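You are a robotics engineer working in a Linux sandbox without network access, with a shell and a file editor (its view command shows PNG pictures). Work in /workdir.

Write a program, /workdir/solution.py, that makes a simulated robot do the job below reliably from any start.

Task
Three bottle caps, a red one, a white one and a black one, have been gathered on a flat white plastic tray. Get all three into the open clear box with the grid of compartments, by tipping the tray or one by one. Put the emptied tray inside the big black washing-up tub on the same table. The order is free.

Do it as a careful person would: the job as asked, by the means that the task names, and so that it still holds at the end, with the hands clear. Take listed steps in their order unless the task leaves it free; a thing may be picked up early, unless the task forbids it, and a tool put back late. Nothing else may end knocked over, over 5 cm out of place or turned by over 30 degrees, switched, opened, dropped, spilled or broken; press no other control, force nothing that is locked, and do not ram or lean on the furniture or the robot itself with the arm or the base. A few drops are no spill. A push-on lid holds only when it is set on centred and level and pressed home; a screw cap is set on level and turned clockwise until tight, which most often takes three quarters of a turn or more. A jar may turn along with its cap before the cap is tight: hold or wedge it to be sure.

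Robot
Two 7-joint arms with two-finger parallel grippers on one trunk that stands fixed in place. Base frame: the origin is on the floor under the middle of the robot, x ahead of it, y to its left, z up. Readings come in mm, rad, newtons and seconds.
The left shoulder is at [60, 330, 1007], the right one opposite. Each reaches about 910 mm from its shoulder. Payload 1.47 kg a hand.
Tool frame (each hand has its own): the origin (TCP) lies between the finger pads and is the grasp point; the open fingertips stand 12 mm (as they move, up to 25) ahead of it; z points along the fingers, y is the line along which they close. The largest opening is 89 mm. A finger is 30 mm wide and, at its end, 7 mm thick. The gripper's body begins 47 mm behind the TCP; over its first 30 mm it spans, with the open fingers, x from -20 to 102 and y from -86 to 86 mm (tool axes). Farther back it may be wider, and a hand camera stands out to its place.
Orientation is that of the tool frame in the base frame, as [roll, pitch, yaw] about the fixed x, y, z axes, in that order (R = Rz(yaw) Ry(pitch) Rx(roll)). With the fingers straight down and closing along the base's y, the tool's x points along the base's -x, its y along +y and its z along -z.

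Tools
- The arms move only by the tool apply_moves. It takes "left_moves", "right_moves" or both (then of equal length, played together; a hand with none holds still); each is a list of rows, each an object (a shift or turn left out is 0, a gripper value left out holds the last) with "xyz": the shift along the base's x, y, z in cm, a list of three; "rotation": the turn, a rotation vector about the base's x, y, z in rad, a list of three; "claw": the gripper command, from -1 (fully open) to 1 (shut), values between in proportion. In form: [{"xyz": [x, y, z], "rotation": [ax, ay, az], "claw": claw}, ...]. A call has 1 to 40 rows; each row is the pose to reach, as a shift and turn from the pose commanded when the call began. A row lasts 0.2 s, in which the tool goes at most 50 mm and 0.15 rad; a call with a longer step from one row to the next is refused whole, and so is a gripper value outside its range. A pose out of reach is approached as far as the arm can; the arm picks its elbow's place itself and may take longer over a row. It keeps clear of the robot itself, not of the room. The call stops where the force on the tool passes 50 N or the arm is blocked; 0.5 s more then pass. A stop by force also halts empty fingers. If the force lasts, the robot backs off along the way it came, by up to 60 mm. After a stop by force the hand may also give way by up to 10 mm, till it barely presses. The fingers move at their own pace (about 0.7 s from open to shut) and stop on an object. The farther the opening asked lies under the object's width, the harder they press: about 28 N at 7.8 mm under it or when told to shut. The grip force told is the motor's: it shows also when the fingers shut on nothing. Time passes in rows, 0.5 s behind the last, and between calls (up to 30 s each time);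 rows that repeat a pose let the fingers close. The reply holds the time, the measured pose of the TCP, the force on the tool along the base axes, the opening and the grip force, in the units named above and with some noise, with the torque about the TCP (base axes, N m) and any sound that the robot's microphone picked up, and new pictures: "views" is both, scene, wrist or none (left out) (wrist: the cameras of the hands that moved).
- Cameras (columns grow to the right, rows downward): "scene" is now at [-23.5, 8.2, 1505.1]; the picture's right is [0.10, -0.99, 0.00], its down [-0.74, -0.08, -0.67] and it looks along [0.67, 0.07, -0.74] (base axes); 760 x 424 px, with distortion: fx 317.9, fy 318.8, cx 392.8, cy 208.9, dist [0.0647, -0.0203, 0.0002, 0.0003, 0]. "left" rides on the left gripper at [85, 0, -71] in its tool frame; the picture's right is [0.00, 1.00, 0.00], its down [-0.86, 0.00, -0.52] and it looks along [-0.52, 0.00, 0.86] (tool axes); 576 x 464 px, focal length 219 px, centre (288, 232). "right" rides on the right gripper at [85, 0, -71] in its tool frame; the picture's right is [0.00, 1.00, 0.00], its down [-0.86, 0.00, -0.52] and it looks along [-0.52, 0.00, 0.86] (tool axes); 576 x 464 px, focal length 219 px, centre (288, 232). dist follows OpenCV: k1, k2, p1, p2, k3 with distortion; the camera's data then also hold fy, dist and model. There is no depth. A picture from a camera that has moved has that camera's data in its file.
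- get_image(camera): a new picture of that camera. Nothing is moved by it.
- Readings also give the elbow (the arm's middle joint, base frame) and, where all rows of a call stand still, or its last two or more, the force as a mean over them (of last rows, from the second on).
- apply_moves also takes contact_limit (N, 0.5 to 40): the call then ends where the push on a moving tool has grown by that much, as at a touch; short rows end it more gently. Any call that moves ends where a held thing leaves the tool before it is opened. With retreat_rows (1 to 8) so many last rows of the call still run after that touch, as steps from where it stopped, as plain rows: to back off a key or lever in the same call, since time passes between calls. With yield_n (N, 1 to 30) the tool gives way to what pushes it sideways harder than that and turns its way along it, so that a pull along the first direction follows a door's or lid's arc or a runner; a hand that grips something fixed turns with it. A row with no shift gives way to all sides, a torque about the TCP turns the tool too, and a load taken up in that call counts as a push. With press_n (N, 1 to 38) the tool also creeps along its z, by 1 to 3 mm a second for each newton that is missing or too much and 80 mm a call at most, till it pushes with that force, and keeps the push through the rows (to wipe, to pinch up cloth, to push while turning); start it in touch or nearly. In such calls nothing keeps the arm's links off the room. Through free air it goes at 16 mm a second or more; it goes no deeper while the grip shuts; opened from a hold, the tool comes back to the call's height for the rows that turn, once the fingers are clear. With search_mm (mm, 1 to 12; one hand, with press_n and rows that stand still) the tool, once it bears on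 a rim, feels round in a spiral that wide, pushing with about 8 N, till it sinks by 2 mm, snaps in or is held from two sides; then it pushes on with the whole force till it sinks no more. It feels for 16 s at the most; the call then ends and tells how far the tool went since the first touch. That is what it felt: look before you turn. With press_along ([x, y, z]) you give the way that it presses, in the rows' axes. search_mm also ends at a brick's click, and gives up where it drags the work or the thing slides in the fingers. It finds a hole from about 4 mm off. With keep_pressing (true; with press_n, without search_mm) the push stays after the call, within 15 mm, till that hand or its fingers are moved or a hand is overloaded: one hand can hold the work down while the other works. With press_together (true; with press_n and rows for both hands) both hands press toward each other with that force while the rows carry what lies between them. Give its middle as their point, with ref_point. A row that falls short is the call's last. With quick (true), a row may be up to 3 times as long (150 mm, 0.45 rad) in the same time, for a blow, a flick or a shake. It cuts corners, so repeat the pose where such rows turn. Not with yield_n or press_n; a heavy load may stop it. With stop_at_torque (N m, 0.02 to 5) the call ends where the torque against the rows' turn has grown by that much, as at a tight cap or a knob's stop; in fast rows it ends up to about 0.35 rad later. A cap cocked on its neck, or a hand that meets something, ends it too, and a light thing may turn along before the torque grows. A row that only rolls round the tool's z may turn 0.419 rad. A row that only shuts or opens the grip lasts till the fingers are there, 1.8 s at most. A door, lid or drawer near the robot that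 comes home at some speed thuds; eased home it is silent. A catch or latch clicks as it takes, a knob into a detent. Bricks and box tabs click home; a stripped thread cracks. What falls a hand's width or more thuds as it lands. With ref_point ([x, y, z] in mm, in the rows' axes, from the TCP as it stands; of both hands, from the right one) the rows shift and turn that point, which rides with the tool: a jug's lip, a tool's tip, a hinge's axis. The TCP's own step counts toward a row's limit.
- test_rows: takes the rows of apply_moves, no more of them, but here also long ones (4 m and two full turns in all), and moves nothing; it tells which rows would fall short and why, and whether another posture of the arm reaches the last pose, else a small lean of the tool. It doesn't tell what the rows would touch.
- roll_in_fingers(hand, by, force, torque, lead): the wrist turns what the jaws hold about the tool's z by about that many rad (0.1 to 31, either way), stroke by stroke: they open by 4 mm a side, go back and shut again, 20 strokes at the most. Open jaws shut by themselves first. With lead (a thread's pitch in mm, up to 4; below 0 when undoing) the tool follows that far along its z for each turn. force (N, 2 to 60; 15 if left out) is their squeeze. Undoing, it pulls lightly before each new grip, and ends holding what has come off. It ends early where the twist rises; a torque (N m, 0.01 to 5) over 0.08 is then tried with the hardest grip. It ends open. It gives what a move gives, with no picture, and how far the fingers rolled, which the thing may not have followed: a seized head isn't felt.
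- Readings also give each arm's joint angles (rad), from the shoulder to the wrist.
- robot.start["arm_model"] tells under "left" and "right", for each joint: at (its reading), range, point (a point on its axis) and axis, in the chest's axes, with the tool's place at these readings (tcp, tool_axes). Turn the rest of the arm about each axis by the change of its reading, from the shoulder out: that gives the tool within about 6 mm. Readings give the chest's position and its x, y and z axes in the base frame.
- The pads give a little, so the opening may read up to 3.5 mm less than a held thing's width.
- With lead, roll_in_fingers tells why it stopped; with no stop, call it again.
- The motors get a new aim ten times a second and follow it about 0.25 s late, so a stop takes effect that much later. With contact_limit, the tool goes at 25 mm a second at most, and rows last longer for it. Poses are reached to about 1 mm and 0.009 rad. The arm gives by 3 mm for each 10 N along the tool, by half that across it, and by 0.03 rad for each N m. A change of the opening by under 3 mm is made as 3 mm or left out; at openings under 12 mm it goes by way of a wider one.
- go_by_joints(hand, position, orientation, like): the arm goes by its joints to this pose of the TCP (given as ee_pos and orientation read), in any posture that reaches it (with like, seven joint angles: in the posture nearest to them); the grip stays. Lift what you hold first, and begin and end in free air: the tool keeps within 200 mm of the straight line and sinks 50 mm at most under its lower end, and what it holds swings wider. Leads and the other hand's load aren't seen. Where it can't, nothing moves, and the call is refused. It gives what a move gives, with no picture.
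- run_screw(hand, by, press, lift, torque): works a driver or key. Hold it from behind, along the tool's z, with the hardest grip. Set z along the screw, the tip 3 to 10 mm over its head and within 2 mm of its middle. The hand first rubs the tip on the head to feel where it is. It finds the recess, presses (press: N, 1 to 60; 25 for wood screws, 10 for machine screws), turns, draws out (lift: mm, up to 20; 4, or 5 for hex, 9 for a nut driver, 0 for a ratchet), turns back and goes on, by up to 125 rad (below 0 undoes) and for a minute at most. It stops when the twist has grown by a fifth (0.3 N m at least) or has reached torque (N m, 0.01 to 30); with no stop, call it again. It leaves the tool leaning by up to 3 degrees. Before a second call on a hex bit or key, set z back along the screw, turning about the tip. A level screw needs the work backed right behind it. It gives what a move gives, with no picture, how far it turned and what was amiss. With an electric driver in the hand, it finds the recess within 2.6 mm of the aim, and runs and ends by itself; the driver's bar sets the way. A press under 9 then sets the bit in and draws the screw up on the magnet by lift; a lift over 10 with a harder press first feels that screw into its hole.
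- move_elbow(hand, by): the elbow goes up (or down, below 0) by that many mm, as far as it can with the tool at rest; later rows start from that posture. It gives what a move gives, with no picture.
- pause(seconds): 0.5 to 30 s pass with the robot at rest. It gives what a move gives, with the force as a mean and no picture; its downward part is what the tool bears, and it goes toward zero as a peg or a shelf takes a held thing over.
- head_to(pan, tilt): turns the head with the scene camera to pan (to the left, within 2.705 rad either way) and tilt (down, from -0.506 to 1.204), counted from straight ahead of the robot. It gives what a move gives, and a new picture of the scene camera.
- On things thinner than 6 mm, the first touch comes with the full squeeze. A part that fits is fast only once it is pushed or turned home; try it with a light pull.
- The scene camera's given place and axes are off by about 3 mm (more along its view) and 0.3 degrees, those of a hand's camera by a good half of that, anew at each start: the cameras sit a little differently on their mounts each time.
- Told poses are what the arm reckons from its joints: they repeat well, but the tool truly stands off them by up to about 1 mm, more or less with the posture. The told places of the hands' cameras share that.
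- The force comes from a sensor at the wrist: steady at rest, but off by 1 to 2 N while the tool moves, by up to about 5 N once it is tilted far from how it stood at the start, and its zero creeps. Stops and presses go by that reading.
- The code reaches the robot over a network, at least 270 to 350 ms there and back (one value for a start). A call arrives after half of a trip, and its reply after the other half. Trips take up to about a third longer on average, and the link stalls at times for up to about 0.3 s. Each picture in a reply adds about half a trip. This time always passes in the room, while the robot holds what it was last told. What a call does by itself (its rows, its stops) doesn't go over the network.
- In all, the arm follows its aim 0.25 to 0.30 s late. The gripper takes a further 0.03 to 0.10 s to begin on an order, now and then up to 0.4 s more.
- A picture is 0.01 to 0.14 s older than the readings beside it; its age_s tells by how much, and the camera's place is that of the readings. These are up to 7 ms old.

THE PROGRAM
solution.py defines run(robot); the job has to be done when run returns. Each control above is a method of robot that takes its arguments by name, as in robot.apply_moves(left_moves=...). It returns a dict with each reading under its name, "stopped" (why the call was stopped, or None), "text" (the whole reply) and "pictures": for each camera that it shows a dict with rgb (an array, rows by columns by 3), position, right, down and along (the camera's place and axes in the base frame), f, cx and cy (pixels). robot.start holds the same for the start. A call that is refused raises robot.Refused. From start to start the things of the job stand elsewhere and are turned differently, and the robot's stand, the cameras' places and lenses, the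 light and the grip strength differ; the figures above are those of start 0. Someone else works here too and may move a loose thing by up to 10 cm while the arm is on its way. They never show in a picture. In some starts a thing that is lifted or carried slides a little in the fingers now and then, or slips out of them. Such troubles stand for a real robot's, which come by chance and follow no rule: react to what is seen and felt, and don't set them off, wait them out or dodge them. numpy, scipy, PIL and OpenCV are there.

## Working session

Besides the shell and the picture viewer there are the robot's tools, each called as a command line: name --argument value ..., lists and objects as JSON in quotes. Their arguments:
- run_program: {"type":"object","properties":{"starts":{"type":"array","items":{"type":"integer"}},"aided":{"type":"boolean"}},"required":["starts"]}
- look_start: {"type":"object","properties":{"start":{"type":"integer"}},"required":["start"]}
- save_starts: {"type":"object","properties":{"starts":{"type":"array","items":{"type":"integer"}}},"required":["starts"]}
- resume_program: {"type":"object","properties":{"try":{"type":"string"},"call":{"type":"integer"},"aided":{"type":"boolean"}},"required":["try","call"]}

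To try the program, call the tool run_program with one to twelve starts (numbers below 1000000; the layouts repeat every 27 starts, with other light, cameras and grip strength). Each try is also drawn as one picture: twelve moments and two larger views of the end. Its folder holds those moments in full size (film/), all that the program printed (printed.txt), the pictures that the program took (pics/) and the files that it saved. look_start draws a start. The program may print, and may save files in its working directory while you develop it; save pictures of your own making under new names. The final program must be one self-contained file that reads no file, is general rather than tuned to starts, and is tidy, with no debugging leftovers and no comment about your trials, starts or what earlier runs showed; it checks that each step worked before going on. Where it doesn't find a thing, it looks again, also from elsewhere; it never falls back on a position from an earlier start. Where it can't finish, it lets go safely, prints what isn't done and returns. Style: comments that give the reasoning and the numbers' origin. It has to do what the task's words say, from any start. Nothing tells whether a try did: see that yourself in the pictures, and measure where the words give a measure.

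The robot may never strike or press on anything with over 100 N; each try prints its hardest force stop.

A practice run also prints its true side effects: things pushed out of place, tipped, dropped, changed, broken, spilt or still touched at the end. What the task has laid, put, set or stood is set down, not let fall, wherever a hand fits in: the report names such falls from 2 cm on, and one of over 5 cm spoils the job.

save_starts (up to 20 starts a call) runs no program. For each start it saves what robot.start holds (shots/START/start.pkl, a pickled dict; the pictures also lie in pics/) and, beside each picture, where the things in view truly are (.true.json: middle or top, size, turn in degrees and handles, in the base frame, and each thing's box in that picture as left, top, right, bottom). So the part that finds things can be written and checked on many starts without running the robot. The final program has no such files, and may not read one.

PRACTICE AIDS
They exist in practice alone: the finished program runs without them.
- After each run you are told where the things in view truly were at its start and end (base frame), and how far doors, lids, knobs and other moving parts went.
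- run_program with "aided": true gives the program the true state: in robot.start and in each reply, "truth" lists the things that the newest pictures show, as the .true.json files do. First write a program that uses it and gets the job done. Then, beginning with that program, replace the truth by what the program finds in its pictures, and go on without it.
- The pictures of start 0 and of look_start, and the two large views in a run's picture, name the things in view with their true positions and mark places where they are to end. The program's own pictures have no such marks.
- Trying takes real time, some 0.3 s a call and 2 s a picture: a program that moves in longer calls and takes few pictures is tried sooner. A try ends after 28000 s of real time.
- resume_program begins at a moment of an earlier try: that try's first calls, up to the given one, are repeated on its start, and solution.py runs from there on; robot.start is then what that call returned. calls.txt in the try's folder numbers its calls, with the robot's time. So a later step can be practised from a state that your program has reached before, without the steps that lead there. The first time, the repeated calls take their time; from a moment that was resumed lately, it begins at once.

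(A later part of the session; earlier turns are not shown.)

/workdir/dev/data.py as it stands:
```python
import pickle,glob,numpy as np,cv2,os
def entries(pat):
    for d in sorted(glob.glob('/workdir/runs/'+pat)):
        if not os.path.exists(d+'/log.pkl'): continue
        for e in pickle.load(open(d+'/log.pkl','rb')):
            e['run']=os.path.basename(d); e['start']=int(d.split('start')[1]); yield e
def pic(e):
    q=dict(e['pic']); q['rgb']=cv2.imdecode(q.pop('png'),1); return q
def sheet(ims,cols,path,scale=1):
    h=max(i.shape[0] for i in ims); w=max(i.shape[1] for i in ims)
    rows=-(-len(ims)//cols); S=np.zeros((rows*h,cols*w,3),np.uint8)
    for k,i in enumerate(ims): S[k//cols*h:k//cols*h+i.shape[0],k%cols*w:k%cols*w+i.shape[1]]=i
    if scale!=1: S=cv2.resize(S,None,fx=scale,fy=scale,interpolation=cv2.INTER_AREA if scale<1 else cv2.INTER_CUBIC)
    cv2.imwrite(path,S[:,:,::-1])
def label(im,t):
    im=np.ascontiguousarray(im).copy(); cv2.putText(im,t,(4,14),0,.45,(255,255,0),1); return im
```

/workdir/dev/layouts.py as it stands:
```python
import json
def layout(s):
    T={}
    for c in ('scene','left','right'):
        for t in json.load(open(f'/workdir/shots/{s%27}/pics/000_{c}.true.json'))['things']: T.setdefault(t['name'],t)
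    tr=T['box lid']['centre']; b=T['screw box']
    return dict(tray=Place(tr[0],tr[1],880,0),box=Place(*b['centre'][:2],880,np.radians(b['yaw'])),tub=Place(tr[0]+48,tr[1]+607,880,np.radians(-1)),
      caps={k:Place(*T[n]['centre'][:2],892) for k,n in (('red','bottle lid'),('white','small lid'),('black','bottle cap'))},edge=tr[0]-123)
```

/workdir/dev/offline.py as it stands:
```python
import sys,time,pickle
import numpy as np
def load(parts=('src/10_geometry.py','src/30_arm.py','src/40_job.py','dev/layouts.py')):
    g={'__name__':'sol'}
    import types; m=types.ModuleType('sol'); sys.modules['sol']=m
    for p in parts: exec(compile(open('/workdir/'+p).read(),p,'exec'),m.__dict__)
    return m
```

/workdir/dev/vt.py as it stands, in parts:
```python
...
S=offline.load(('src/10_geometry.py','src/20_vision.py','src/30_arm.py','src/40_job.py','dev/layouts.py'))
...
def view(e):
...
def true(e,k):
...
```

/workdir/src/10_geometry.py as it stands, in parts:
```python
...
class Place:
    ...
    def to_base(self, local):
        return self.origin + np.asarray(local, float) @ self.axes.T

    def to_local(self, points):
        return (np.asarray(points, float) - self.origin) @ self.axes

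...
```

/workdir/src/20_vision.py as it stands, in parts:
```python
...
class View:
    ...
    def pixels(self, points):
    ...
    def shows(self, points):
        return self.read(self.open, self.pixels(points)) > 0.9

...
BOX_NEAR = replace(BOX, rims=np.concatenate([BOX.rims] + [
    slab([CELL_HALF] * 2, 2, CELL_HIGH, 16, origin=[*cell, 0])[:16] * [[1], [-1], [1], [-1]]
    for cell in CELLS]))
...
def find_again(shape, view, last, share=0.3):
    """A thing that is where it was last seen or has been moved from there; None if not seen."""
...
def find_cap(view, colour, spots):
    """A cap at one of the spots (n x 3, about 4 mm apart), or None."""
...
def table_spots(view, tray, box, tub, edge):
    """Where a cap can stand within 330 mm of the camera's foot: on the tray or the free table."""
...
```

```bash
            self.readings.update(self.robot.head_to(pan=0.0, tilt=0.75))
        if len(found) < 3:
            raise Setback("not found: " + ", ".join(sorted({"tray", "box", "tub"} - set(found))))
        self.tray, self.box, self.tub = found["tray"], found["box"], found["tub"]
        if not self.edge_seen:      # till it is seen from above: just short of the nearest thing
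            self.edge = Place(min(self.tray.x - 130, self.tub.x - 170), 0.0, self.table_z)
        view = self.look_at_tray()
        error = self.tray.origin - found["tray"].origin
        if np.linalg.norm(error) < 22:      # else it was moved between the two looks
            self.head_shift += error
            self.box, self.tub = self.box.shifted(error), self.tub.shifted(error)
        return view

    def look_down_at(self, arm, point, distance, yaw=None):
        """A view from about `distance` over a point, with the point in the part of the
        picture that the fingers leave free: 14 degrees above its middle."""
        toward = np.arctan2(*(point - SHOULDER[arm.hand])[1::-1])
        yaw = toward if yaw is None else yaw
        options = np.array([(yaw + swing, tilt, far) for swing in np.radians(np.arange(-90, 91, 15))
                            for tilt in np.radians([17, 25, 35, 45, 55]) for far in (0, 30, 60, 100)])
        R = np.array([hand_down(a, tilt) for a, tilt, _ in options])
        sight = R @ [-np.sin(np.radians(17)), 0, np.cos(np.radians(17))]
        p = point - sight * (distance + options[:, 2:]) - R @ CAMERA_AT
        blocks = self.room() + self.cap_blocks()
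        gap = clearance(arm.hand, p, R, hand_balls(OPEN), blocks)
        cost = 0.3 * np.abs(options[:, 0] - yaw) + options[:, 1] + options[:, 2] / 250
        cost[gap < 28] = np.inf
        best = np.argmin(cost)
        if np.isinf(cost[best]):
            raise Setback("no place to look from")
        arm.travel((p[best], R[best]), blocks, OPEN)
        return arm.look()

    def look_at_tray(self):
        """The tray and the table's edge, from straight above."""
        for _ in range(3):
            last = self.tray
            view = self.look_down_at(self.right, last.origin - [25, 0, 0], 270, self.edge.yaw)
            tray = find_again(TRAY, view, last)
            if tray is None:
                break
            self.tray = tray
            if tray.apart(last) < 30:
                if not self.edge_seen and (edge := find_edge(view, tray)):
                    self.edge, self.edge_seen = edge, True
                return view
        raise Setback("the tray is not where it was")

    def cap_in(self, view, colour):
        return find_cap(view, colour, table_spots(view, self.tray, self.box, self.tub, self.edge))

    def note_caps(self, view, colours):
        """Updates those of these caps that a view shows outside the box, and tells which."""
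        seen = {colour: place for colour in colours if (place := self.cap_in(view, colour))}
        self.caps.update(seen)
        return seen

    def free_cells(self):
        return [k for k in range(len(CELLS)) if k not in self.cell_of.values()]

    def search_cap(self, colour, lost_at):
        """Looks where the cap was lost, on the tray, in the box and then along the table.
        Tray and box are located anew in each view, as they may be what was moved."""
        spots = [np.r_[lost_at[:2], self.table_z], self.tray.origin, self.box.origin]
        sweep = [self.edge.to_base([deep, along, 0]) for deep in (90, 270)
                 for along in self.edge.to_local(self.tray.origin)[1] + np.array([-220, 0, 220, 400])]
        for spot in spots + sorted(sweep, key=lambda other: np.linalg.norm(other - spots[0])):
            try:
                view = self.look_down_at(self.right, spot, 240)
            except Setback:
                continue
            self.box = find_again(BOX_NEAR, view, self.box, 0.5) or self.box
            self.tray = find_again(TRAY, view, self.tray, 0.5) or self.tray
            if colour in self.note_caps(view, [c for c in CAPS if c not in self.cell_of]):
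                return
            cell = cell_with_cap(view, colour, self.box, list(range(len(CELLS))))
            if cell is not None:
                self.cell_of[colour] = cell
                return

    # ---------------------------------------------------------------- the caps
    def releases(self, colour, tilts):
        """Ways to set a cap into a free compartment, the best first: (cell, tilt, TCP pose in
        the box's frame). Upright and deep is best; where the box is far or its lid is in the
        way, the hand tilts, lets go a little higher, or keeps to the side away from the lid."""
        across, _ = CAPS[colour]
        width = across + 4
        spare = 0.45 * (CELL_HALF - across / 2)
        options = np.array([(cell, yaw, tilt, higher, aside)
                            for cell in self.free_cells() for yaw in np.radians(np.arange(0, 360, 15))
                            for tilt in tilts
                            for higher, aside in ((0, 0), (9, 0), (18, 0), (9, spare), (22, spare))])
        cell, yaw, tilt, higher, aside = options.T
        local = np.array([hand_down(a, t) for a, t in zip(yaw, tilt)])
        # Only the thin last 10 mm of the fingers fit in beside a cap.
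        deepest = BOX_HIGH - 10 * np.cos(tilt) + tip_drop(tilt)
        at = tips_at(np.c_[CELLS[cell.astype(int)] - np.outer(aside, [0, 1]), deepest + higher], local, width)
        p, R = self.box.to_base(at), self.box.axes @ local
        others = self.room(box=False, tray=False)
        gap = np.minimum.reduce([
            clearance("right", p, R, hand_balls(width), others),
            clearance("right", p + UP * 42, R, hand_balls(width), others),
            clearance("right", p, R, body_balls(width), self.room(tray=False)) + 6])
        cost = (np.degrees(np.abs(tilt)) + 1.2 * higher + 1.5 * aside + 3 * np.maximum(0, 24 - gap)
                + 5 * np.abs(np.sin(2 * yaw)) + 2 * roll_of("right", p, R))
        for k in np.argsort(cost):
            if gap[k] > 10:
                yield int(cell[k]), tilt[k], (at[k], local[k])

    def grasp(self, colour, tilt):
        """The best way to take a cap with the hand so tilted: (TCP pose, opening), or None.
        The fingers open less where the cap has neighbours, and come closer to them at a pinch."""
        cap, across = self.caps[colour], CAPS[colour][0]
        R = np.array([hand_down(yaw, tilt) for yaw in np.radians(np.arange(0, 360, 7.5))])
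        p = tips_at(cap.origin + UP * cap_foot_to_tips(tilt), R, across)
        things = self.room(table=False, tray=False)
        for spare, least in ((22, 12), (14, 12), (8, 12), (12, 3)):
            width = across + spare
            gap = np.minimum.reduce([
                clearance("right", p, R, hand_balls(width), things),
                clearance("right", p + UP * HOVER, R, hand_balls(width), things),
                clearance("right", p, R, body_balls(width), self.room()) + 4,
                clearance("right", p, R, hand_balls(width), self.cap_blocks(but=colour)) + 9])
            best = np.argmax(np.minimum(gap, 22) - 3 * roll_of("right", p, R))
            if gap[best] > least:
                return (p[best], R[best]), width
        return None

    def over_box(self, at, local):
        """Over a release pose, with the cap 25 mm clear of the box's rim."""
        return self.box.to_base([*at[:2], max(at[2] + 15, BOX_HIGH + 56)]), self.box.axes @ local

    def reachable_release(self, colour, tilt, start):
        """The best release with this tilt to which a way leads from a pose, or None."""
        load = held_cap(colour, tilt)
        balls = np.vstack([hand_balls(CAPS[colour][0]), load])
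        blocks = self.room() + self.cap_blocks(but=colour)
        tried = set()
        for cell, _, (at, local) in self.releases(colour, [tilt]):
            if cell not in tried:
                tried.add(cell)
                if route("right", start, self.over_box(at, local), balls, blocks, 22, self.over_table(load, start)):
                    return cell, at, local
        return None

    def plan_cap(self, colour):
        """A tilt that serves the grasp, the way and the release, so that the cap arrives level;
        and that grasp."""
        for tilt in dict.fromkeys(tilt for _, tilt, _ in self.releases(colour, TILTS)):
            if grasp := self.grasp(colour, tilt):
                (p, R), width = grasp
                if self.reachable_release(colour, tilt, (p + UP * HOVER, R)):
                    return tilt, (p, R), width
        raise Setback(f"no way to bring the {colour} cap into the box")

    def take_cap(self, colour):
        """Tells the hand's tilt."""
        arm, across = self.right, CAPS[colour][0]
        tilt, (p, R), width = self.plan_cap(colour)
        arm.travel((p + UP * HOVER, R), self.room() + self.cap_blocks(), width)
        planned, seen = self.caps[colour], self.cap_in(arm.look(), colour)
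        if seen is None or seen.apart(planned) > 12:
            raise Setback(f"the {colour} cap is not where it was")
        p = p + seen.origin - planned.origin
        self.caps[colour] = seen
        arm.move((p + UP * 30, R), step=15)
        if self.table_felt:
            arm.move((p, R), step=5, touch=4)
        else:
            gap = cap_foot_to_tips(tilt) - tip_drop(tilt) + (tip_ahead(across) - tip_ahead(width)) * np.cos(tilt)
            p = p + UP * self.feel_table((p, R), gap)
            arm.move((p, R), step=5)
        # The jaws centre it in one direction only, so it must not have been moved meanwhile.
        seen = self.cap_in(arm.look(), colour)
        if seen and seen.apart(self.caps[colour]) > 9:
            raise Setback(f"the {colour} cap has been moved")
        arm.fingers(across - 6)     # a firm hold, short of the full squeeze
        if not arm.gripping:        # on its side it is narrower
            arm.fingers(0)
        if not arm.gripping:
            arm.fingers(width)
            raise Setback(f"missed the {colour} cap")
        del self.caps[colour]
        arm.hold = Hold(held_cap(colour, tilt), (p, R), width, UP * HOVER)
        arm.move((p + UP * HOVER, R), step=15)
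        return tilt

    def locate_box(self):
        """From where the hand is; if the box has been moved out of that view, from higher up."""
        box = find_again(BOX_NEAR, self.right.look(), self.box, 0.12)
        if box is None:
            self.right.back_off(UP * 140)
            box = find_again(BOX_NEAR, self.right.look(), self.box) or find_again(BOX, self.head_view(), self.box)
        if box is None:
            raise Setback("the box is not where it was")
        self.box = box

    def put_cap(self, colour, tilt):
        arm = self.right
        for _ in range(4):      # the box, too, may be moved meanwhile
            plan = self.reachable_release(colour, tilt, arm.pose)
            if plan is None:
                raise Setback("no compartment is in reach")
            cell, at, local = plan
            self.carry(arm, self.over_box(at, local))
            self.locate_box()
            if way_length(arm.pose, self.over_box(at, local)) < 18:
                break
        else:
            raise Setback("the box does not stay put")
        arm.move(self.over_box(at, local), step=15)
        p, R = self.box.to_base(at), self.box.axes @ local
        if arm.feel((p, R), force=3, step=3):
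            # Cap or finger has met a screw or a partition: ease off, so as not to drag the box.
            if arm.pose[0][2] - p[2] > 22:
                raise Setback(f"the {colour} cap did not go in")
            arm.move(arm.shifted(UP * 2))
        arm.fingers(max(arm.width, CAPS[colour][0]) + 4)
        arm.hold = None
        arm.move(self.over_box(at, local), step=10)
        if cell_with_cap(arm.look(), colour, self.box, [cell]) is None:
            raise Setback(f"the {colour} cap is not seen in its compartment")
        self.cell_of[colour] = cell

    def move_cap(self, colour):
        """After a setback the hand is emptied and the cap is looked for afresh."""
        arm, lost_at = self.right, self.tray.origin
        for _ in range(6):
            if colour not in self.caps:
                self.search_cap(colour, lost_at)
            if colour not in self.caps:     # it is in the box, or nowhere to be seen
                return
            try:
                return self.put_cap(colour, self.take_cap(colour))
            except Setback as why:
                print(why)
                arm.back_off(UP * 30)
                self.let_go(arm)
                self.caps.pop(colour, None)
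                lost_at = arm.pose[0]

    def empty_tray(self):
        """Moves the caps, till a look at the tray shows none left there."""
        view = self.survey()
        for rounds_left in (2, 1, 0):
            self.caps = {}
            for colour in self.note_caps(view, CAPS):
                self.cell_of.pop(colour, None)
            missing = [colour for colour in CAPS if colour not in self.cell_of]
            if not missing or not rounds_left:
                break
            for colour in missing:
                self.move_cap(colour)
            view = self.look_at_tray()
        if any(within(self.tray, TRAY_HALF, cap.origin) for cap in self.caps.values()):
            raise Setback("a cap is still on the tray")

    # ---------------------------------------------------------------- the tray
    def tray_grip(self, tray):
        """The left hand's hold on the side of the tray that overhangs, or None:
        (the tray's place turned to face the table, its half sizes, the fingers' slant).
        Slanted fingers keep the wrist off the robot's other arm."""
        tray, half = facing(tray, self.edge.yaw)
        blocks = self.room(tray=False) + [RIGHT_SHOULDER_BLOCK]
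        for slant in np.radians([38, 45, 30, 52, 20, 10]):
            p, R = tray.to_base(grip_point(half)), tray.axes @ hand_level(slant)
            poses = np.array([p, p - 65 * R[:, 2]]), np.array([R, R])
            if clearance("left", *poses, hand_balls(60), blocks).min() > 7:
                return tray, half, slant
        return None

    def slide_is_clear(self, start, end):
        rim = tray_balls(facing(self.tray, start.yaw)[1])[:, :3]
        swept = np.vstack([(1 - k) * start.to_base(rim) + k * end.to_base(rim) for k in np.linspace(0.2, 1, 9)])
        return not (within(self.box, BOX_HALF, swept, 12).any() or within(self.tub, TUB_HALF, swept).any())

    def next_slide(self):
        """Where to slide the tray next on its way to a place at the edge that the left hand
        can take it from: straight out if it can, else first along the table."""
        tray, half = facing(self.tray, self.edge.yaw)
        deep, along, _ = self.edge.to_local(tray.origin)
        # Its middle stays 34 mm or more inside the edge, so that it cannot tip.
        goal_deep = half[0] - OVERHANG

        def at(x, y, yaw):
            return Place(*self.edge.to_base([x, y, 0]), yaw)

        for aside in sorted(range(-400, 401, 20), key=abs):
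            goal = at(goal_deep, along + aside, self.edge.yaw)
            if not self.tray_grip(at(goal_deep + 5, along + aside, self.edge.yaw)):
                continue
            for corner in (at(deep, along + aside, tray.yaw), at(goal_deep, along, self.edge.yaw)):
                if self.slide_is_clear(tray, corner) and self.slide_is_clear(corner, goal):
                    return corner if corner.apart(tray) > 8 else goal
        raise Setback("no way to slide the tray to the table's edge")

    def slide_tray(self, goal):
        """Sets two fingertips down behind the tray and draws it along. With two points on a
        straight side it follows the hand, also round a curve of 200 mm radius."""
        arm, width = self.right, 64.0
        shift = goal.origin - self.tray.origin
        tray, half = facing(self.tray, np.arctan2(-shift[1], -shift[0]))
        most = np.linalg.norm(shift) / 200
        goal = replace(goal, yaw=tray.yaw + np.clip(wrap(goal.yaw - tray.yaw, np.pi / 2), -most, most))
        for tilt, yaw in product(np.radians([0, 8, -8, 16, -16, 24, -24, 32, 40]), (0, np.pi)):
            # The fingers' edges are 15 mm from their middle; they come down 14 mm behind the tray.
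            local = hand_down(yaw, tilt)
            start, end = ((place.to_base(tips_at([half[0] + 15 + gap, 0, tip_drop(tilt) + 3], local, width)),
                           place.axes @ local) for place, gap in ((tray, 14), (goal, 12 * abs(np.sin(tilt)))))
            poses = between(start, end, [0, 0, 0.25, 0.5, 0.75, 1, 1])
            poses[0][[0, -1]] += UP * 35
            if min(clearance("right", *poses, hand_balls(width), self.room(table=False, tray=False)).min(),
                   clearance("right", *poses, body_balls(width), self.room()).min()) > 10:
                break
        else:
            raise Setback("no room for the fingers behind the tray")
        p, R = start
        arm.travel((p + UP * 35, R), self.room(), width)
        arm.move((p + UP * 18, R), step=10)
        error = UP * self.feel_table(start, 3)
        arm.move((p + error, R))
        arm.move((end[0] + error, end[1]), step=8)
        self.tray = Place(goal.x, goal.y, self.table_z, self.tray.yaw + goal.yaw - tray.yaw)
        arm.move(arm.shifted(goal.axes[:, 0] * 8 + UP * 35), step=10)

    def bring_tray_to_edge(self):
        for _ in range(6):
            if self.tray_grip(self.tray):
                return
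            self.slide_tray(self.next_slide())
            self.look_at_tray()
        raise Setback("the tray would not come to the edge")

    def check_tray_at(self, place):
        seen = find_again(TRAY, self.head_view(), place)
        if seen is None or seen.apart(place) > 13:
            raise Setback("the tray is not where it should be")

    def take_tray(self):
        """Tells the tray's half sizes as it is held, and the fingers' slant."""
        arm = self.left
        tray, half, slant = self.tray_grip(self.tray)
        p, R = tray.to_base(grip_point(half)), tray.axes @ hand_level(slant)
        away = -65 * R[:, 2]
        arm.travel((p + away, R), self.room() + [RIGHT_SHOULDER_BLOCK], 60)
        self.check_tray_at(self.tray)
        try:
            arm.move((p, R), step=5, touch=5)
            self.check_tray_at(self.tray)
            arm.fingers(0)
            if not arm.gripping or arm.width > TRAY_THICK + 8:
                raise Setback("missed the tray")
        except Setback:
            arm.fingers(60)
            arm.back_off(p + away - arm.pose[0])
            raise
        rim = tray_balls(half)
        arm.hold = Hold(np.c_[(rim[:, :3] - grip_point(half)) @ hand_level(slant), rim[:, 3]], (p, R), 60, away)
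        arm.move((p + UP * 25, R), step=8)
        return half, slant

    def lay_tray(self, half, slant):
        """The hand cannot lie level in the tub. So the tray's far side is stood on the floor
        by the left wall, the jaws open, and the near side rides down on the lower finger."""
        arm = self.left

        def slope(angle):
            return self.tub.axes @ about_z(np.pi / 2) @ turn([0, angle, 0])

        def foot(short):
            return self.tub.to_base([0, TUB_FOOT[1] - short, TUB_FLOOR])

        def on_finger(short, angle, ramp, slant, bite, width=OPEN):
            """The tray at `angle`, its near side `bite` up from the tip of the lower finger,
            which slopes by `ramp`."""
            side = foot(short) + slope(angle) @ [-2 * half[0], -8, 0]
            R = slope(ramp) @ hand_level(slant)
            tip = side + slope(ramp) @ [bite, -bite * np.tan(slant), 0]
            return tip - R @ [0, width / 2, tip_ahead(width)], R

        for _ in range(3):      # the tub may be moved meanwhile
            self.tub = replace(self.tub, yaw=wrap(self.tub.yaw, np.pi))
            p = foot(15) + slope(STEEP) @ (grip_point(half) - [half[0], 0, 0])
            R = slope(STEEP) @ hand_level(slant)
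            self.carry(arm, (p + self.tub.axes @ [0, -25, TUB_HIGH + 28], R))
            seen = find_again(TUB, self.head_view(), self.tub)
            if seen is None or seen.apart(self.tub) < 18:
                break
            self.tub = seen
        else:
            raise Setback("the tub does not stay put")
        try:
            # The tray may have slid out by most of the bite, so the last 35 mm are felt.
            arm.move((p + self.tub.axes @ [0, -18, 33], R), step=5, touch=5)
            arm.feel((p - UP * 3, R), force=2.5)
            arm.fingers(17)
            arm.hold = None
            widths = np.linspace(17, OPEN, 10).tolist()
            arm.play([on_finger(15, STEEP, STEEP, slant, BITE, width) for width in widths], widths)
            # The finger slopes little while the tray is high, so that it does not push the tray
            # away; at the end it stands steeper, to keep the hand's linkage off the right wall.
            deg = np.pi / 180
            stages = np.array([[15, STEEP, STEEP, slant, BITE],
                               [9, 30 * deg, 54 * deg, min(slant, 28 * deg), BITE],
                               [7, 11 * deg, 60 * deg, 20 * deg, BITE],
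                               [7, 6.5 * deg, 68 * deg, 20 * deg, 14]])
            arm.play([on_finger(*(a + (b - a) * k)) for a, b in zip(stages, stages[1:])
                      for k in np.linspace(0, 1, 13)[1:]])
            arm.move(arm.shifted(-30 * slope(68 * deg)[:, 0]), step=5)
        finally:
            arm.play(arm.line(arm.shifted(self.tub.axes @ [0, 20, 150]), 25))

    def check_tub(self):
        """With the hand camera from two heights, then with the head."""
        for distance in (300, 400):
            if tray_in_tub(self.look_down_at(self.left, self.tub.origin, distance), self.tub):
                return True
        self.withdraw(self.left)
        return tray_in_tub(self.head_view(), self.tub)

    def move_tray(self):
        """After a setback the tray is put back, if it is still held, and looked for afresh."""
        for attempt in range(4):
            try:
                if attempt:
                    self.survey()
                self.bring_tray_to_edge()
                self.withdraw(self.right)
                self.lay_tray(*self.take_tray())
            except Setback as why:
                print(why)
                self.let_go(self.left)
                self.right.back_off(UP * 30)
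                self.withdraw(self.right)
            self.tray_done = self.check_tub()
            if self.tray_done:
                return

    # ---------------------------------------------------------------- all of it
    def do(self):
        if not self.left.park():    # the other arm may be in its way
            self.right.park()
            self.left.park()
        self.right.park()
        for attempts_left in (2, 1, 0):
            try:
                self.empty_tray()
                break
            except Setback as why:
                if not attempts_left:
                    raise
                print(why)
                self.withdraw(self.right)
        self.move_tray()

    def finish(self):
        """Empties both hands and takes them clear."""
        for arm in (self.right, self.left):
            self.let_go(arm)
            if way_length(arm.pose, parking(arm.hand)) > 20:
                self.withdraw(arm)


def run(robot):
    job = Job(robot)
    for part in (job.do, job.finish):
        try:
            part()
        except (Setback, robot.Refused) as why:
            print(f"stopped: {why}")
    undone = [f"the {colour} cap was not seen in the box" for colour in CAPS if colour not in job.cell_of]
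    if not job.tray_done:
        undone.append("the tray was not seen lying in the tub")
    print("NOT DONE: " + "; ".join(undone) if undone else "Done: the caps are in the box, the tray is in the tub.")
EOF
./build.sh spy
python3 - <<'EOF'
s=open('/workdir/dev/vt.py').read()
a=s.index("def view(e)"); b=s.index("def true(")
s=s[:a]+'''def view(e):
    rd=e['rd']
    if e['cam']!='scene':
        h=e['cam']; p=np.array(rd[h+'_ee_pos']); R=Rot.from_euler('xyz',rd[h+'_orientation']).as_matrix(); w=rd[h+'_width']
        b=S.sight_balls(w)
        if rd[h+'_grasp_force']>5: b=np.vstack([b,[0,0,S.tip_ahead(w)-3,.6*w]])
        hid=np.c_[p+b[:,:3]@R.T,b[:,3]]
    else:
        arms=[S.Arm(None,h,rd) for h in('left','right')]
        if arms[0].gripping:
            rim=S.tray_balls(S.TRAY_HALF); arms[0].hold=S.Hold(np.c_[(rim[:,:3]-S.grip_point(S.TRAY_HALF))@S.hand_level(np.radians(38)),rim[:,3]],None,0,None)
        hid=np.vstack([a.bulk() for a in arms])
    return S.View(pic(e),hid)
'''+s[b:]
open('/workdir/dev/vt.py','w').write(s)
s=open('/tmp/t7.py').read()
s=s.replace("def near(sh,p,r,d=10):\n        S.LAST[:]=0,0; a=S.find_near(sh,v,jit(p,d,.03),r)","def near(sh,p,r,d=6):\n        S.LAST[:]=0,0; a=S.find_again(sh,v,jit(p,d,.02),r)")
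s=s.replace("near(S.TRAY,tray,130)","near(S.TRAY,tray,.3)").replace("near(S.BOX,box,20)","near(S.BOX_NEAR,box,.12)+' moved '+near(S.BOX_NEAR,box,.12,70)").replace("near(S.TRAY,tray,20)","near(S.TRAY,tray,.3)").replace("near(S.TUB,tub,130 if e['cam']=='scene' else 30)","near(S.TUB,tub,.3)")
s=s.replace("if w[0]=='survey': continue","if w[0] in('survey','slide_tray') or (w[0]=='lay_tray' and e['cam']=='left'): continue")
open('/workdir/dev/t7.py','w').write(s)
EOF
(python3 dev/t7.py '011_start[12]*' > /tmp/a.txt 2>&1 & python3 dev/t7.py '011_start[47]' > /tmp/b.txt 2>&1; python3 dev/t7.py '012_*' >> /tmp/b.txt 2>&1; wait); cat /tmp/a.txt /tmp/b.txt | grep -v "^put_cap\|lay_tray\|take_tray\|intub" | sed 's/look_down_at right/L/; s/take_cap right/T/; s/  */ /g'
```

```text
1466 solution.py
L 1 6 tray 2.1 0.2 0.1(0.99 1.00) | edge 3.5 0.0 0.0 | w 3.7 -2.1(0.95 9.00) | r 3.2 0.4(0.98 1.00) | b 2.7 0.4(0.78 1.00) 1.9s
T 1 10 w 2.2 0.5(0.98 9.00) | r 3.7 -1.5(0.77 1.00) | b -2.3 -1.5(0.78 0.66) 0.5s
T 1 29 r 3.7 1.0(0.81 1.00) | b 2.2 1.0(0.82 1.00) 1.9s
T 1 47 b 2.2 0.8(0.88 1.00) 2.9s
L 1 63 tray 2.5 0.5 0.1(0.99 1.00) | edge 3.0 0.0 0.0 4.2s
L 1 76 tray 2.4 0.6 -0.0(0.99 1.00) | edge 2.0 0.0 0.2 | w FALSE -119.0 126.(0.92 0.50) 2.5s
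L 11 7 tray -0.7 1.2 0.1(0.98 1.00) | edge -0.5 0.0 0.0 | w -1.3 2.6(0.96 9.00) | r -0.3 1.1(0.79 1.00) | b -0.8 1.6(0.79 1.00) 2.2s
T 11 11 w -1.4 0.9(0.91 9.00) | r 0.1 1.9(0.81 1.00) | b -0.4 2.4(0.89 1.00) 0.7s
T 11 33 r 1.1 1.4(0.86 1.00) | b 0.1 1.4(0.75 1.00) 2.2s
T 11 55 w FALSE -184.1 69.(0.88 1.00) | b -0.6 1.5(0.95 1.00) 2.6s
L 11 75 tray -0.4 1.3 0.1(0.98 1.00) | edge 0.0 0.0 0.0 4.3s
L 11 88 tray -0.6 1.4 -0.0(0.98 1.00) | edge -1.0 0.0 0.0 4.5s
L 14 6 tray -3.2 -2.5 0.2(0.95 1.00) | edge -1.0 0.0 0.0 | w -1.5 -3.8(0.93 9.00) | r -3.0 -3.8(0.79 1.00) | b -2.5 -2.3(0.99 1.00) 1.2s
T 14 10 w -3.2 -3.8(0.91 9.00) | r -1.7 -5.3(0.98 1.00) | b -2.2 -2.8(0.92 1.00) 0.8s
T 14 33 r -1.1 -2.5(0.77 1.00) | b -2.6 -0.5(0.85 1.00) 1.9s
T 14 58 b -0.9 -2.5(0.88 1.00) 2.9s
L 14 78 tray -3.1 -2.7 0.1(0.98 1.00) | edge -1.0 0.0 0.0 | w FALSE -64.0 -1.6(0.81 0.94) 3.2s
L 14 91 tray -2.7 -2.8 -0.0(0.97 1.00) | edge -2.5 0.0 0.1 3.0s
L 2 7 tray -0.0 0.8 0.3(0.94 1.00) | edge 0.5 0.0 0.2 | w -0.7 1.1(0.98 9.00) | r 0.3 0.6(0.96 1.00) | b 0.8 1.1(0.97 1.00) 1.7s
T 2 11 w 0.6 -0.9(0.98 9.00) | r 1.1 -0.4(0.97 1.00) | b 0.1 0.6(0.94 1.00) 0.5s
T 2 30 r 1.7 1.1(0.87 1.00) | b 0.7 1.1(0.99 1.00) 1.5s
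T 2 49 b 0.0 1.1(0.96 1.00) 1.9s
L 2 65 tray -0.0 1.0 0.4(0.99 1.00) | edge 0.5 0.0 0.2 2.2s
L 2 78 tray -0.3 1.2 0.2(0.88 1.00) | edge -0.5 0.0 0.2 1.5s
L 22 7 tray 2.4 1.9 0.1(0.99 1.00) | edge 5.0 0.0 -0.2 | w 2.5 3.3(0.90 9.00) | r 1.5 2.8(0.98 1.00) | b 2.5 2.3(0.78 1.00) 1.1s
T 22 11 r 1.1 2.4(0.98 1.00) | b 2.1 0.9(0.87 1.00) 1.4s
T 22 14 w 2.6 1.3(0.91 9.00) | r 1.1 3.8(0.81 1.00) | b 1.6 2.3(0.77 1.00) 0.5s
T 22 17 w 5.2 1.1(0.94 9.00) | r 1.2 4.6(0.98 1.00) | b 1.7 2.6(0.80 1.00) 0.3s
T 22 39 w FALSE -23.7 -420.(0.76 1.00) | r 3.8 -0.1(0.99 1.00) | b 3.3 -0.6(0.96 1.00) 1.4s
T 22 60 b 3.3 0.9(0.99 1.00) 1.5s
L 22 82 tray 2.2 1.7 0.1(0.99 1.00) | edge 5.0 0.0 0.0 2.2s
L 22 95 tray 2.6 2.1 0.3(0.98 1.00) | edge 3.5 0.0 -0.1 1.9s
L 26 7 tray 1.8 1.0 -0.1(0.99 1.00) | edge 4.5 0.0 -0.2 | w 1.3 0.2(0.93 9.00) | r 3.3 0.7(0.98 1.00) | b 1.8 0.7(0.81 1.00) 0.9s
T 26 11 w 1.7 -0.2(0.94 9.00) | r 4.2 -0.7(0.85 1.00) | b 1.7 0.3(0.85 1.00) 0.4s
T 26 34 r 3.7 1.5(0.98 1.00) | b 1.7 1.5(0.81 1.00) 1.3s
T 26 58 w FALSE 137.1 -133.(0.80 1.00) | b 2.6 -0.3(0.99 1.00) 2.1s
L 26 80 tray 2.3 1.1 -0.0(0.99 1.00) | edge 4.5 0.0 -0.3 2.4s
L 26 93 tray 1.9 1.2 0.1(0.99 1.00) | edge 2.5 0.0 -0.2 2.0s
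L 4 7 tray 4.6 -3.3 0.1(0.89 1.00) | edge 6.0 0.0 -0.5 | w 2.4 -2.3(0.96 9.00) | r 4.9 -3.8(0.83 1.00) | b 4.4 -3.3(0.81 1.00) 1.7s
T 4 11 w 4.2 -3.1(0.97 9.00) | r 6.2 -2.6(0.93 1.00) | b 5.2 -1.6(0.95 1.00) 0.6s
T 4 32 w FALSE -90.2 -50.4(0.83 1.00) | r 5.8 -1.9(0.98 1.00) | b 4.3 -2.4(0.93 1.00) 3.4s
T 4 41 w FALSE -93.1 -44.7(0.78 1.00) | r 4.4 -0.7(0.86 1.00) | b 4.4 -2.2(0.93 1.00) 2.3s
T 4 44 r 5.5 -1.6(0.98 1.00) | b 4.5 -2.6(1.00 1.00) 3.9s
T 4 67 b 4.0 -1.8(0.77 1.00) 2.0s
L 4 88 tray 4.5 -3.0 -0.4(0.99 1.00) | edge 5.5 0.0 -0.5 4.0s
L 4 101 tray 4.4 -3.4 -0.0(0.98 1.00) | edge 4.0 0.0 -0.3 4.7s
L 7 6 tray 1.3 1.7 0.3(0.93 1.00) | edge 2.0 0.0 0.2 | w 2.4 3.0(0.98 9.00) | r 0.4 1.5(0.98 1.00) | b 1.4 2.0(0.81 1.00) 1.9s
T 7 10 w 2.7 -1.1(0.94 9.00) | r 2.2 0.4(0.75 1.00) 0.7s
T 7 34 w FALSE 29.5 -307.(0.68 0.50) | r 0.5 2.0(0.99 1.00) | b 0.0 2.0(0.96 0.81) 2.2s
T 7 55 w FALSE 22.3 -315.(0.76 0.61) | b 0.3 1.7(1.00 1.00) 1.6s
L 7 66 tray 1.9 2.5 -0.1(0.99 0.94) | edge 2.0 0.0 0.1 | b 1.0 2.1(0.80 1.00) 2.6s
T 7 70 b -0.2 2.0(0.76 1.00) 3.0s
L 7 91 tray 1.4 1.9 0.2(0.99 1.00) | edge 2.0 0.0 0.2 4.2s
L 7 104 tray 2.0 2.1 0.4(0.98 1.00) | edge 1.0 0.0 0.2 4.5s
L 27 6 tray -0.9 -3.3 0.1(0.99 1.00) | edge 1.0 0.0 0.3 | w -0.9 -5.6(0.98 9.00) | r 0.6 -2.6(0.92 1.00) | b -0.9 -3.1(0.97 1.00) 1.5s
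L 30 7 tray -2.8 -2.2 0.2(0.99 1.00) | edge 0.5 0.0 -0.1 | w -1.5 -0.8(0.92 9.00) | r -2.0 -3.8(0.96 1.00) | b -2.5 -1.8(0.82 1.00) 1.4s
L 32 8 tray -1.2 1.8 0.1(0.96 1.00) | edge 0.5 0.0 0.1 | w -0.6 -0.9(0.92 9.00) | r -1.6 0.6(0.79 1.00) | b -1.1 1.6(0.79 1.00) 1.9s
L 33 8 tray -1.3 -3.2 0.0(0.99 1.00) | edge 2.5 0.0 0.0 | w 0.5 -2.7(0.91 9.00) | r 1.0 -4.2(0.97 1.00) | b -1.0 -3.2(0.78 1.00) 1.2s
L 35 8 tray 1.8 0.4 0.1(0.99 1.00) | edge 3.0 0.0 0.0 | w 1.6 0.0(0.93 9.00) | r 3.1 -0.5(0.79 1.00) | b 1.6 0.5(0.83 1.00) 1.9s
L 36 7 tray -0.4 -1.6 0.1(0.98 1.00) | edge 0.5 0.0 -0.2 | w 2.7 -1.9(0.93 9.00) | r 0.2 -2.9(0.78 1.00) | b -0.3 -1.9(0.80 1.00) 1.6s
L 37 7 tray 0.1 1.6 0.1(0.94 1.00) | edge 0.5 0.0 0.2 | w 1.4 2.7(0.91 9.00) | r 0.4 0.7(0.97 1.00) | b 0.9 1.7(0.81 1.00) 1.7s
L 39 6 tray -2.0 -1.0 0.1(0.99 1.00) | edge 0.5 0.0 0.0 | w -0.8 -1.1(0.96 9.00) | r 0.2 -1.6(0.97 1.00) | b -1.3 -0.6(0.80 1.00) 1.6s
L 40 7 tray 1.9 -2.4 0.2(0.96 1.00) | edge 3.0 0.0 -0.1 | w 3.0 -1.4(0.95 9.00) | r 1.0 -3.4(0.85 1.00) | b 2.0 -1.9(0.99 1.00) 2.0s
L 42 8 tray -0.2 -1.8 0.3(0.95 1.00) | edge 2.0 0.0 0.2 | w 1.2 -0.9(0.92 9.00) | r -0.8 -0.9(0.95 1.00) | b 0.2 -1.4(0.83 1.00) 1.7s
L 43 7 tray 1.8 -0.8 0.3(0.92 1.00) | edge 0.5 0.0 0.0 | w 0.7 -0.8(0.98 9.00) | r 0.7 -0.3(0.95 1.00) | b 1.7 -0.3(0.78 1.00) 2.1s
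L 44 8 tray 0.7 -0.2 0.0(0.99 1.00) | edge 1.5 0.0 0.0 | w 2.0 0.5(0.96 9.00) | r 1.5 -0.5(0.97 1.00) | b 0.5 0.0(0.82 1.00) 1.8s
```

```bash
cd /workdir && cat /tmp/a.txt /tmp/b.txt | grep "^put_cap\|lay_tray\|take_tray\|intub" | sed 's/put_cap right/P/; s/  */ /g'; cat > /tmp/u9.py <<'EOF'
import sys; sys.path.insert(0,'/workdir/dev')
from vt import *
ims=[]
for e in entries('011_*'):
    if (e['start'],e['n']) in((1,76),(11,55),(14,78),(22,39),(26,58),(4,32),(7,34),(7,55)):
        v=view(e); tray,box,tub,edge=(true(e,k) for k in('tray','box','tub','edge'))
        a=S.find_cap(v,'white',S.table_spots(v,tray,box,tub,edge)); im=np.ascontiguousarray(v.picture['rgb']).copy()
        cv2.circle(im,tuple(int(x) for x in v.pixels(a.origin+[0,0,16])),22,(255,0,0),1); ims.append(label(im,f"{e['start']} {e['n']}"))
sheet(ims,4,'/workdir/pics/false.png',.8)
EOF
python3 /tmp/u9.py
```

```text
P 1 19 box 0.2 1.3 -0.2(0.95 0.39) moved 0.3 1.4 -0.2(0.95 0.39) 2.0s
P 1 25 w 0/0(1.00 9.00) | r None/None(0.00 0.00) | b 4/None XX(0.67 1.00) 0.2s
P 1 37 box 0.7 1.8 0.0(0.88 0.42) moved 0.9 1.8 0.2(0.89 0.42) 1.3s
P 1 43 w 0/0(0.95 9.00) | r 1/1(0.79 1.00) | b 4/None XX(0.79 1.00) 0.3s
P 1 54 box 2.1 1.9 0.7(0.47 0.35) moved -52.8 43.9 2.3(0.53 0.33) 2.8s
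P 1 59 w None/0 miss(0.71 9.00) | r 1/1(0.95 1.00) | b 2/2(0.96 1.00) 0.3s
take_tray scene 1 83 tray 1.3 -0.3 0.1(0.98 0.92) 0.3s
lay_tray scene 1 87 tub -1.7 -1.3 1.4(0.60 1.00) 1.1s
lay_tray scene 1 95 tub -3.8 0.3 1.2(0.80 0.86) 1.0s
look_down_at left 1 104 intub True(0.98 1.00) 0.7s
P 11 21 box -2.7 1.9 -0.4(0.84 0.56) moved -2.5 2.1 -0.5(0.84 0.56) 2.4s
P 11 27 w 0/0(0.96 9.00) | r None/None(0.00 0.00) | b None/None(0.00 0.00) 0.4s
P 11 43 box -2.3 1.2 -0.7(0.85 0.51) moved -2.4 1.2 -0.7(0.85 0.51) 2.0s
P 11 48 w 0/0(0.98 9.00) | r 1/1(0.89 1.00) | b 2/None XX(0.68 1.00) 0.3s
P 11 63 box -2.6 -1.0 -0.2(0.65 0.53) moved -2.7 -1.0 -0.3(0.65 0.53) 1.7s
P 11 68 w 0/0(0.99 9.00) | r 1/1(0.94 1.00) | b 2/2(0.89 1.00) 0.5s
take_tray scene 11 95 tray -0.5 -0.4 -0.8(0.98 0.93) 0.3s
lay_tray scene 11 99 tub -1.1 9.8 0.4(0.86 1.00) 1.7s
lay_tray scene 11 107 tub -1.7 8.0 0.8(0.86 0.65) 1.4s
look_down_at left 11 116 intub True(0.97 1.00) 0.9s
P 14 20 box -0.4 -5.6 0.2(0.59 0.45) moved -0.5 -5.2 0.0(0.60 0.45) 1.8s
P 14 26 w 1/1(0.99 9.00) | r None/None(0.00 0.00) | b 4/None XX(0.70 1.00) 0.1s
P 14 44 box -0.5 -4.1 0.3(0.73 0.44) moved -65.2 -34.3 -0.1(0.72 0.44) 2.4s
P 14 50 w 1/1(0.99 9.00) | r 2/2(0.76 1.00) | b None/None(0.00 0.00) 0.2s
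P 14 67 box 1.2 -3.6 0.1(0.51 0.33) moved NONE(0.00 0.00) 1.5s
P 14 72 w 1/1(1.00 9.00) | r 2/2(0.85 0.56) | b 0/0(0.84 1.00) 0.2s
take_tray scene 14 97 tray 6.9 0.8 -0.6(0.98 0.94) 0.4s
lay_tray scene 14 101 tub 6.6 1.1 1.7(0.91 1.00) 1.5s
lay_tray scene 14 111 tub 6.0 0.8 1.7(0.96 0.74) 1.0s
look_down_at left 14 120 intub True(0.88 1.00) 0.8s
P 2 20 box -0.7 1.6 0.6(0.89 0.44) moved -0.6 1.8 0.7(0.90 0.44) 1.4s
P 2 26 w 1/1(0.99 9.00) | r None/None(0.00 0.00) | b 4/None XX(0.72 1.00) 0.1s
P 2 38 box -0.7 1.6 0.4(0.95 0.38) moved -0.8 1.5 0.3(0.95 0.38) 1.9s
P 2 44 w 1/1(0.99 9.00) | r 2/2(0.91 1.00) | b None/None(0.00 0.00) 0.2s
P 2 56 box 1.1 -2.1 0.3(0.95 0.40) moved 1.1 -0.9 -0.1(0.90 0.40) 1.0s
P 2 61 w 1/1(0.98 9.00) | r None/2 miss(0.00 0.00) | b 0/0(0.91 1.00) 0.2s
take_tray scene 2 84 tray -7.0 4.8 0.3(0.88 0.94) 0.2s
lay_tray scene 2 88 tub -12.0 3.9 -0.3(0.67 1.00) 0.6s
lay_tray scene 2 95 tub -11.4 3.7 0.4(0.89 0.94) 0.7s
look_down_at left 2 104 intub True(0.97 1.00) 0.3s
P 22 28 box -0.6 2.0 -0.0(0.86 0.57) moved -0.7 2.1 -0.1(0.85 0.57) 1.0s
P 22 33 w 2/2(0.99 9.00) | r None/None(0.00 0.00) | b None/None(0.00 0.00) 0.1s
P 22 49 box 2.3 0.8 -0.3(0.87 0.40) moved 2.1 0.6 -0.3(0.87 0.40) 0.9s
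P 22 54 w 2/2(0.93 9.00) | r 1/1(0.79 0.92) | b None/None(0.00 0.00) 0.2s
P 22 70 box -0.3 -1.9 -0.6(0.83 0.59) moved -0.1 -1.9 -0.5(0.94 0.57) 1.0s
P 22 75 w None/2 miss(0.79 9.00) | r 1/1(0.85 1.00) | b 5/5(0.91 0.84) 0.3s
take_tray scene 22 101 tray -4.6 -1.2 -0.0(0.99 0.92) 0.2s
lay_tray scene 22 105 tub -0.9 2.7 -0.5(0.90 1.00) 0.6s
lay_tray scene 22 113 tub -1.5 3.6 -0.2(0.90 0.64) 0.6s
look_down_at left 22 122 intub True(0.98 1.00) 0.2s
P 26 22 box -1.0 1.6 0.0(0.88 0.57) moved -0.7 1.6 -0.0(0.89 0.57) 0.8s
P 26 28 w 2/2(0.96 9.00) | r None/None(0.00 0.00) | b None/None(0.00 0.00) 0.1s
P 26 45 box 2.4 -1.2 -0.1(0.87 0.43) moved 2.2 -1.3 -0.1(0.88 0.43) 1.2s
P 26 50 w 2/2(0.91 9.00) | r 1/1(0.79 1.00) | b 4/None XX(0.80 0.66) 0.3s
P 26 69 box 1.9 -1.4 -0.2(0.96 0.23) moved NONE(0.00 0.00) 1.2s
P 26 74 w None/2 miss(0.65 9.00) | r 1/1(0.79 0.88) | b 0/0(0.96 1.00) 0.4s
take_tray scene 26 99 tray -0.6 -3.5 0.3(0.99 0.92) 0.3s
lay_tray scene 26 103 tub 4.6 1.7 1.8(0.92 1.00) 0.7s
lay_tray scene 26 113 tub 2.7 0.1 1.7(0.94 0.78) 0.7s
look_down_at left 26 122 intub True(0.98 1.00) 0.3s
P 4 20 box 2.4 -0.7 -0.5(0.87 0.56) moved 2.2 -0.9 -0.5(0.85 0.56) 2.1s
P 4 25 w 0/0(0.98 9.00) | r None/None(0.00 0.00) | b None/None(0.00 0.00) 0.2s
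P 4 54 box 3.2 -3.7 -0.6(0.78 0.59) moved 3.2 -3.4 -0.5(0.78 0.59) 2.3s
P 4 59 w 0/0(0.96 9.00) | r 2/2(0.87 1.00) | b 0/None XX(0.80 1.00) 0.3s
P 4 76 box 1.1 0.4 -0.5(0.95 0.44) moved 1.2 0.4 -0.4(0.95 0.44) 3.1s
P 4 81 w None/0 miss(0.73 9.00) | r 2/2(0.75 1.00) | b 1/1(0.96 1.00) 0.5s
take_tray scene 4 108 tray 6.3 -6.8 -0.1(0.98 0.94) 0.5s
lay_tray scene 4 112 tub 8.3 -5.8 1.5(0.61 1.00) 1.5s
lay_tray scene 4 119 tub 6.2 -6.2 0.6(0.78 0.85) 1.2s
look_down_at left 4 128 intub True(0.99 1.00) 1.1s
P 7 20 box 1.3 0.4 -0.4(0.90 0.39) moved 1.2 0.2 -0.4(0.90 0.39) 1.6s
P 7 25 w 2/2(1.00 9.00) | r None/None(0.00 0.00) | b 4/None XX(0.70 1.00) 0.2s
P 7 45 box 1.2 0.2 0.1(0.93 0.43) moved 1.0 0.1 0.2(0.93 0.43) 1.6s
P 7 50 w 2/2(0.98 9.00) | r 1/1(0.79 1.00) | b 0/None XX(0.76 1.00) 0.2s
P 7 81 box 3.5 -1.2 0.7(0.91 0.47) moved 3.2 -1.3 0.6(0.89 0.47) 1.2s
P 7 86 w 2/2(0.87 9.00) | r None/1 miss(0.00 0.00) | b 5/5(0.80 1.00) 0.4s
take_tray scene 7 110 tray 3.4 -2.7 0.2(0.99 0.93) 0.5s
lay_tray scene 7 114 tub -0.2 -6.5 0.1(0.72 1.00) 1.1s
lay_tray scene 7 122 tub 0.3 -8.0 0.1(0.91 0.84) 0.5s
look_down_at left 7 131 intub True(0.98 1.00) 0.3s
```

View /workdir/pics/false.png

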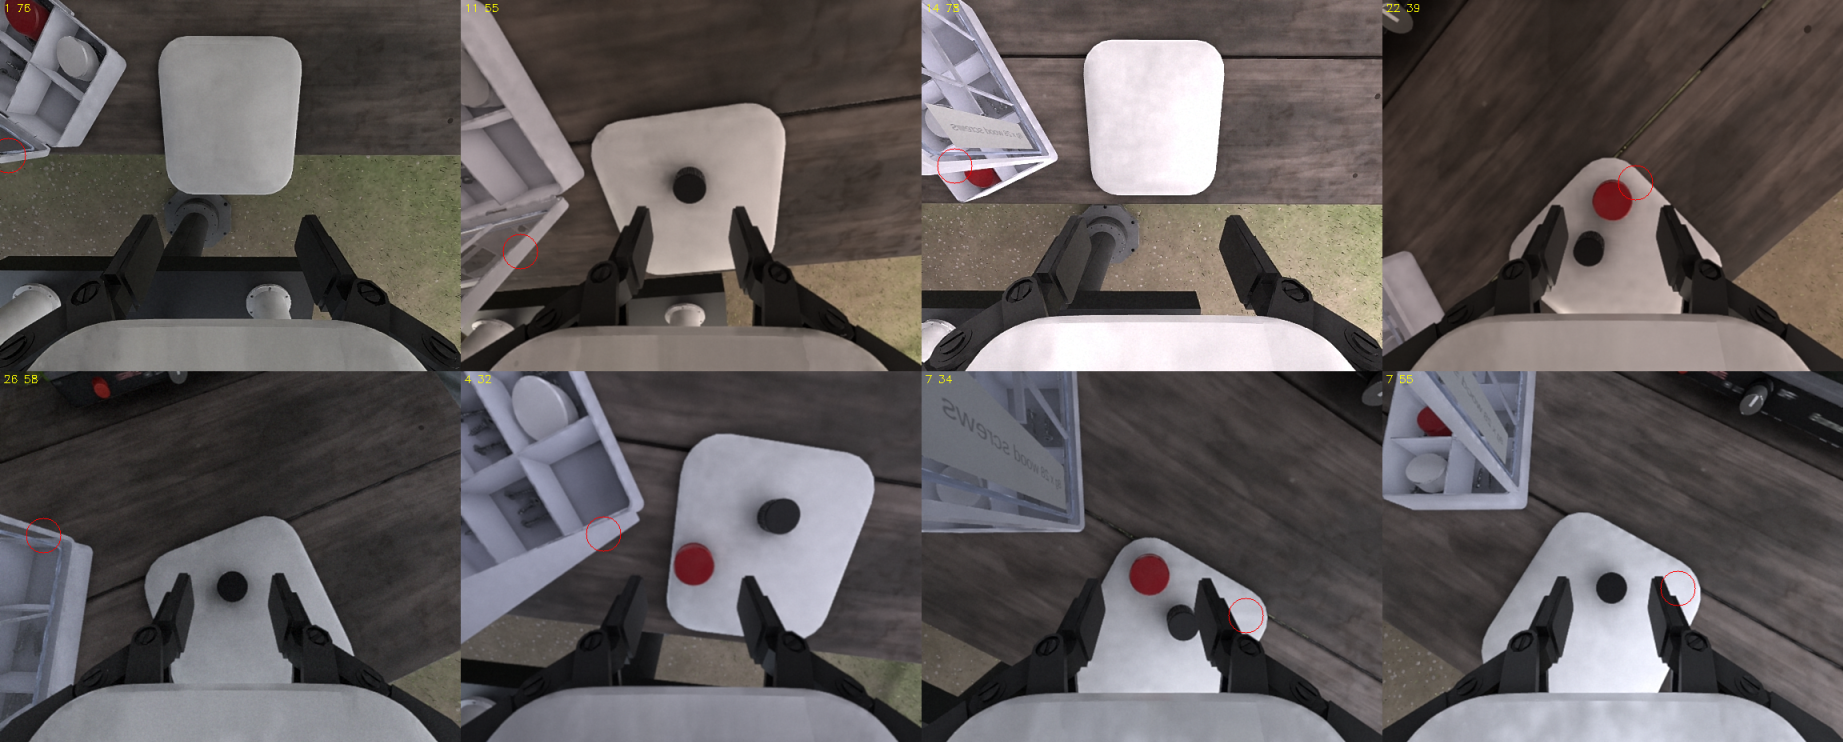

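```bash
cd /workdir && cat > /tmp/u10.py <<'EOF'
import sys; sys.path.insert(0,'/workdir/dev')
from vt import *
ims=[]
for e in entries('011_*'):
    if (e['start'],e['n']) in((1,54),(14,67),(14,20),(11,63)):
        v=view(e); b=true(e,'box'); a=S.find_again(S.BOX_NEAR,v,b,.12); im=cv2.resize(v.picture['rgb'],None,fx=1.6,fy=1.6)
        pts,al,face,side=S.BOX_NEAR.rims.transpose(1,0,2); eye=a.to_local(v.eye)
        m=np.sign(((eye-pts)*face).sum(1))!=np.sign(((eye-pts)*side).sum(1)); P=a.to_base(pts[m])
        for q,s in zip(v.pixels(P),v.shows(P)):
            if s: cv2.circle(im,(int((q[0]+.5)*1.6),int((q[1]+.5)*1.6)),2,(255,0,0),-1)
        ims.append(label(im,f"{e['start']} {e['n']}"))
sheet(ims,2,'/workdir/pics/false.png')
EOF
python3 /tmp/u10.py
```

```text
(no output)
```

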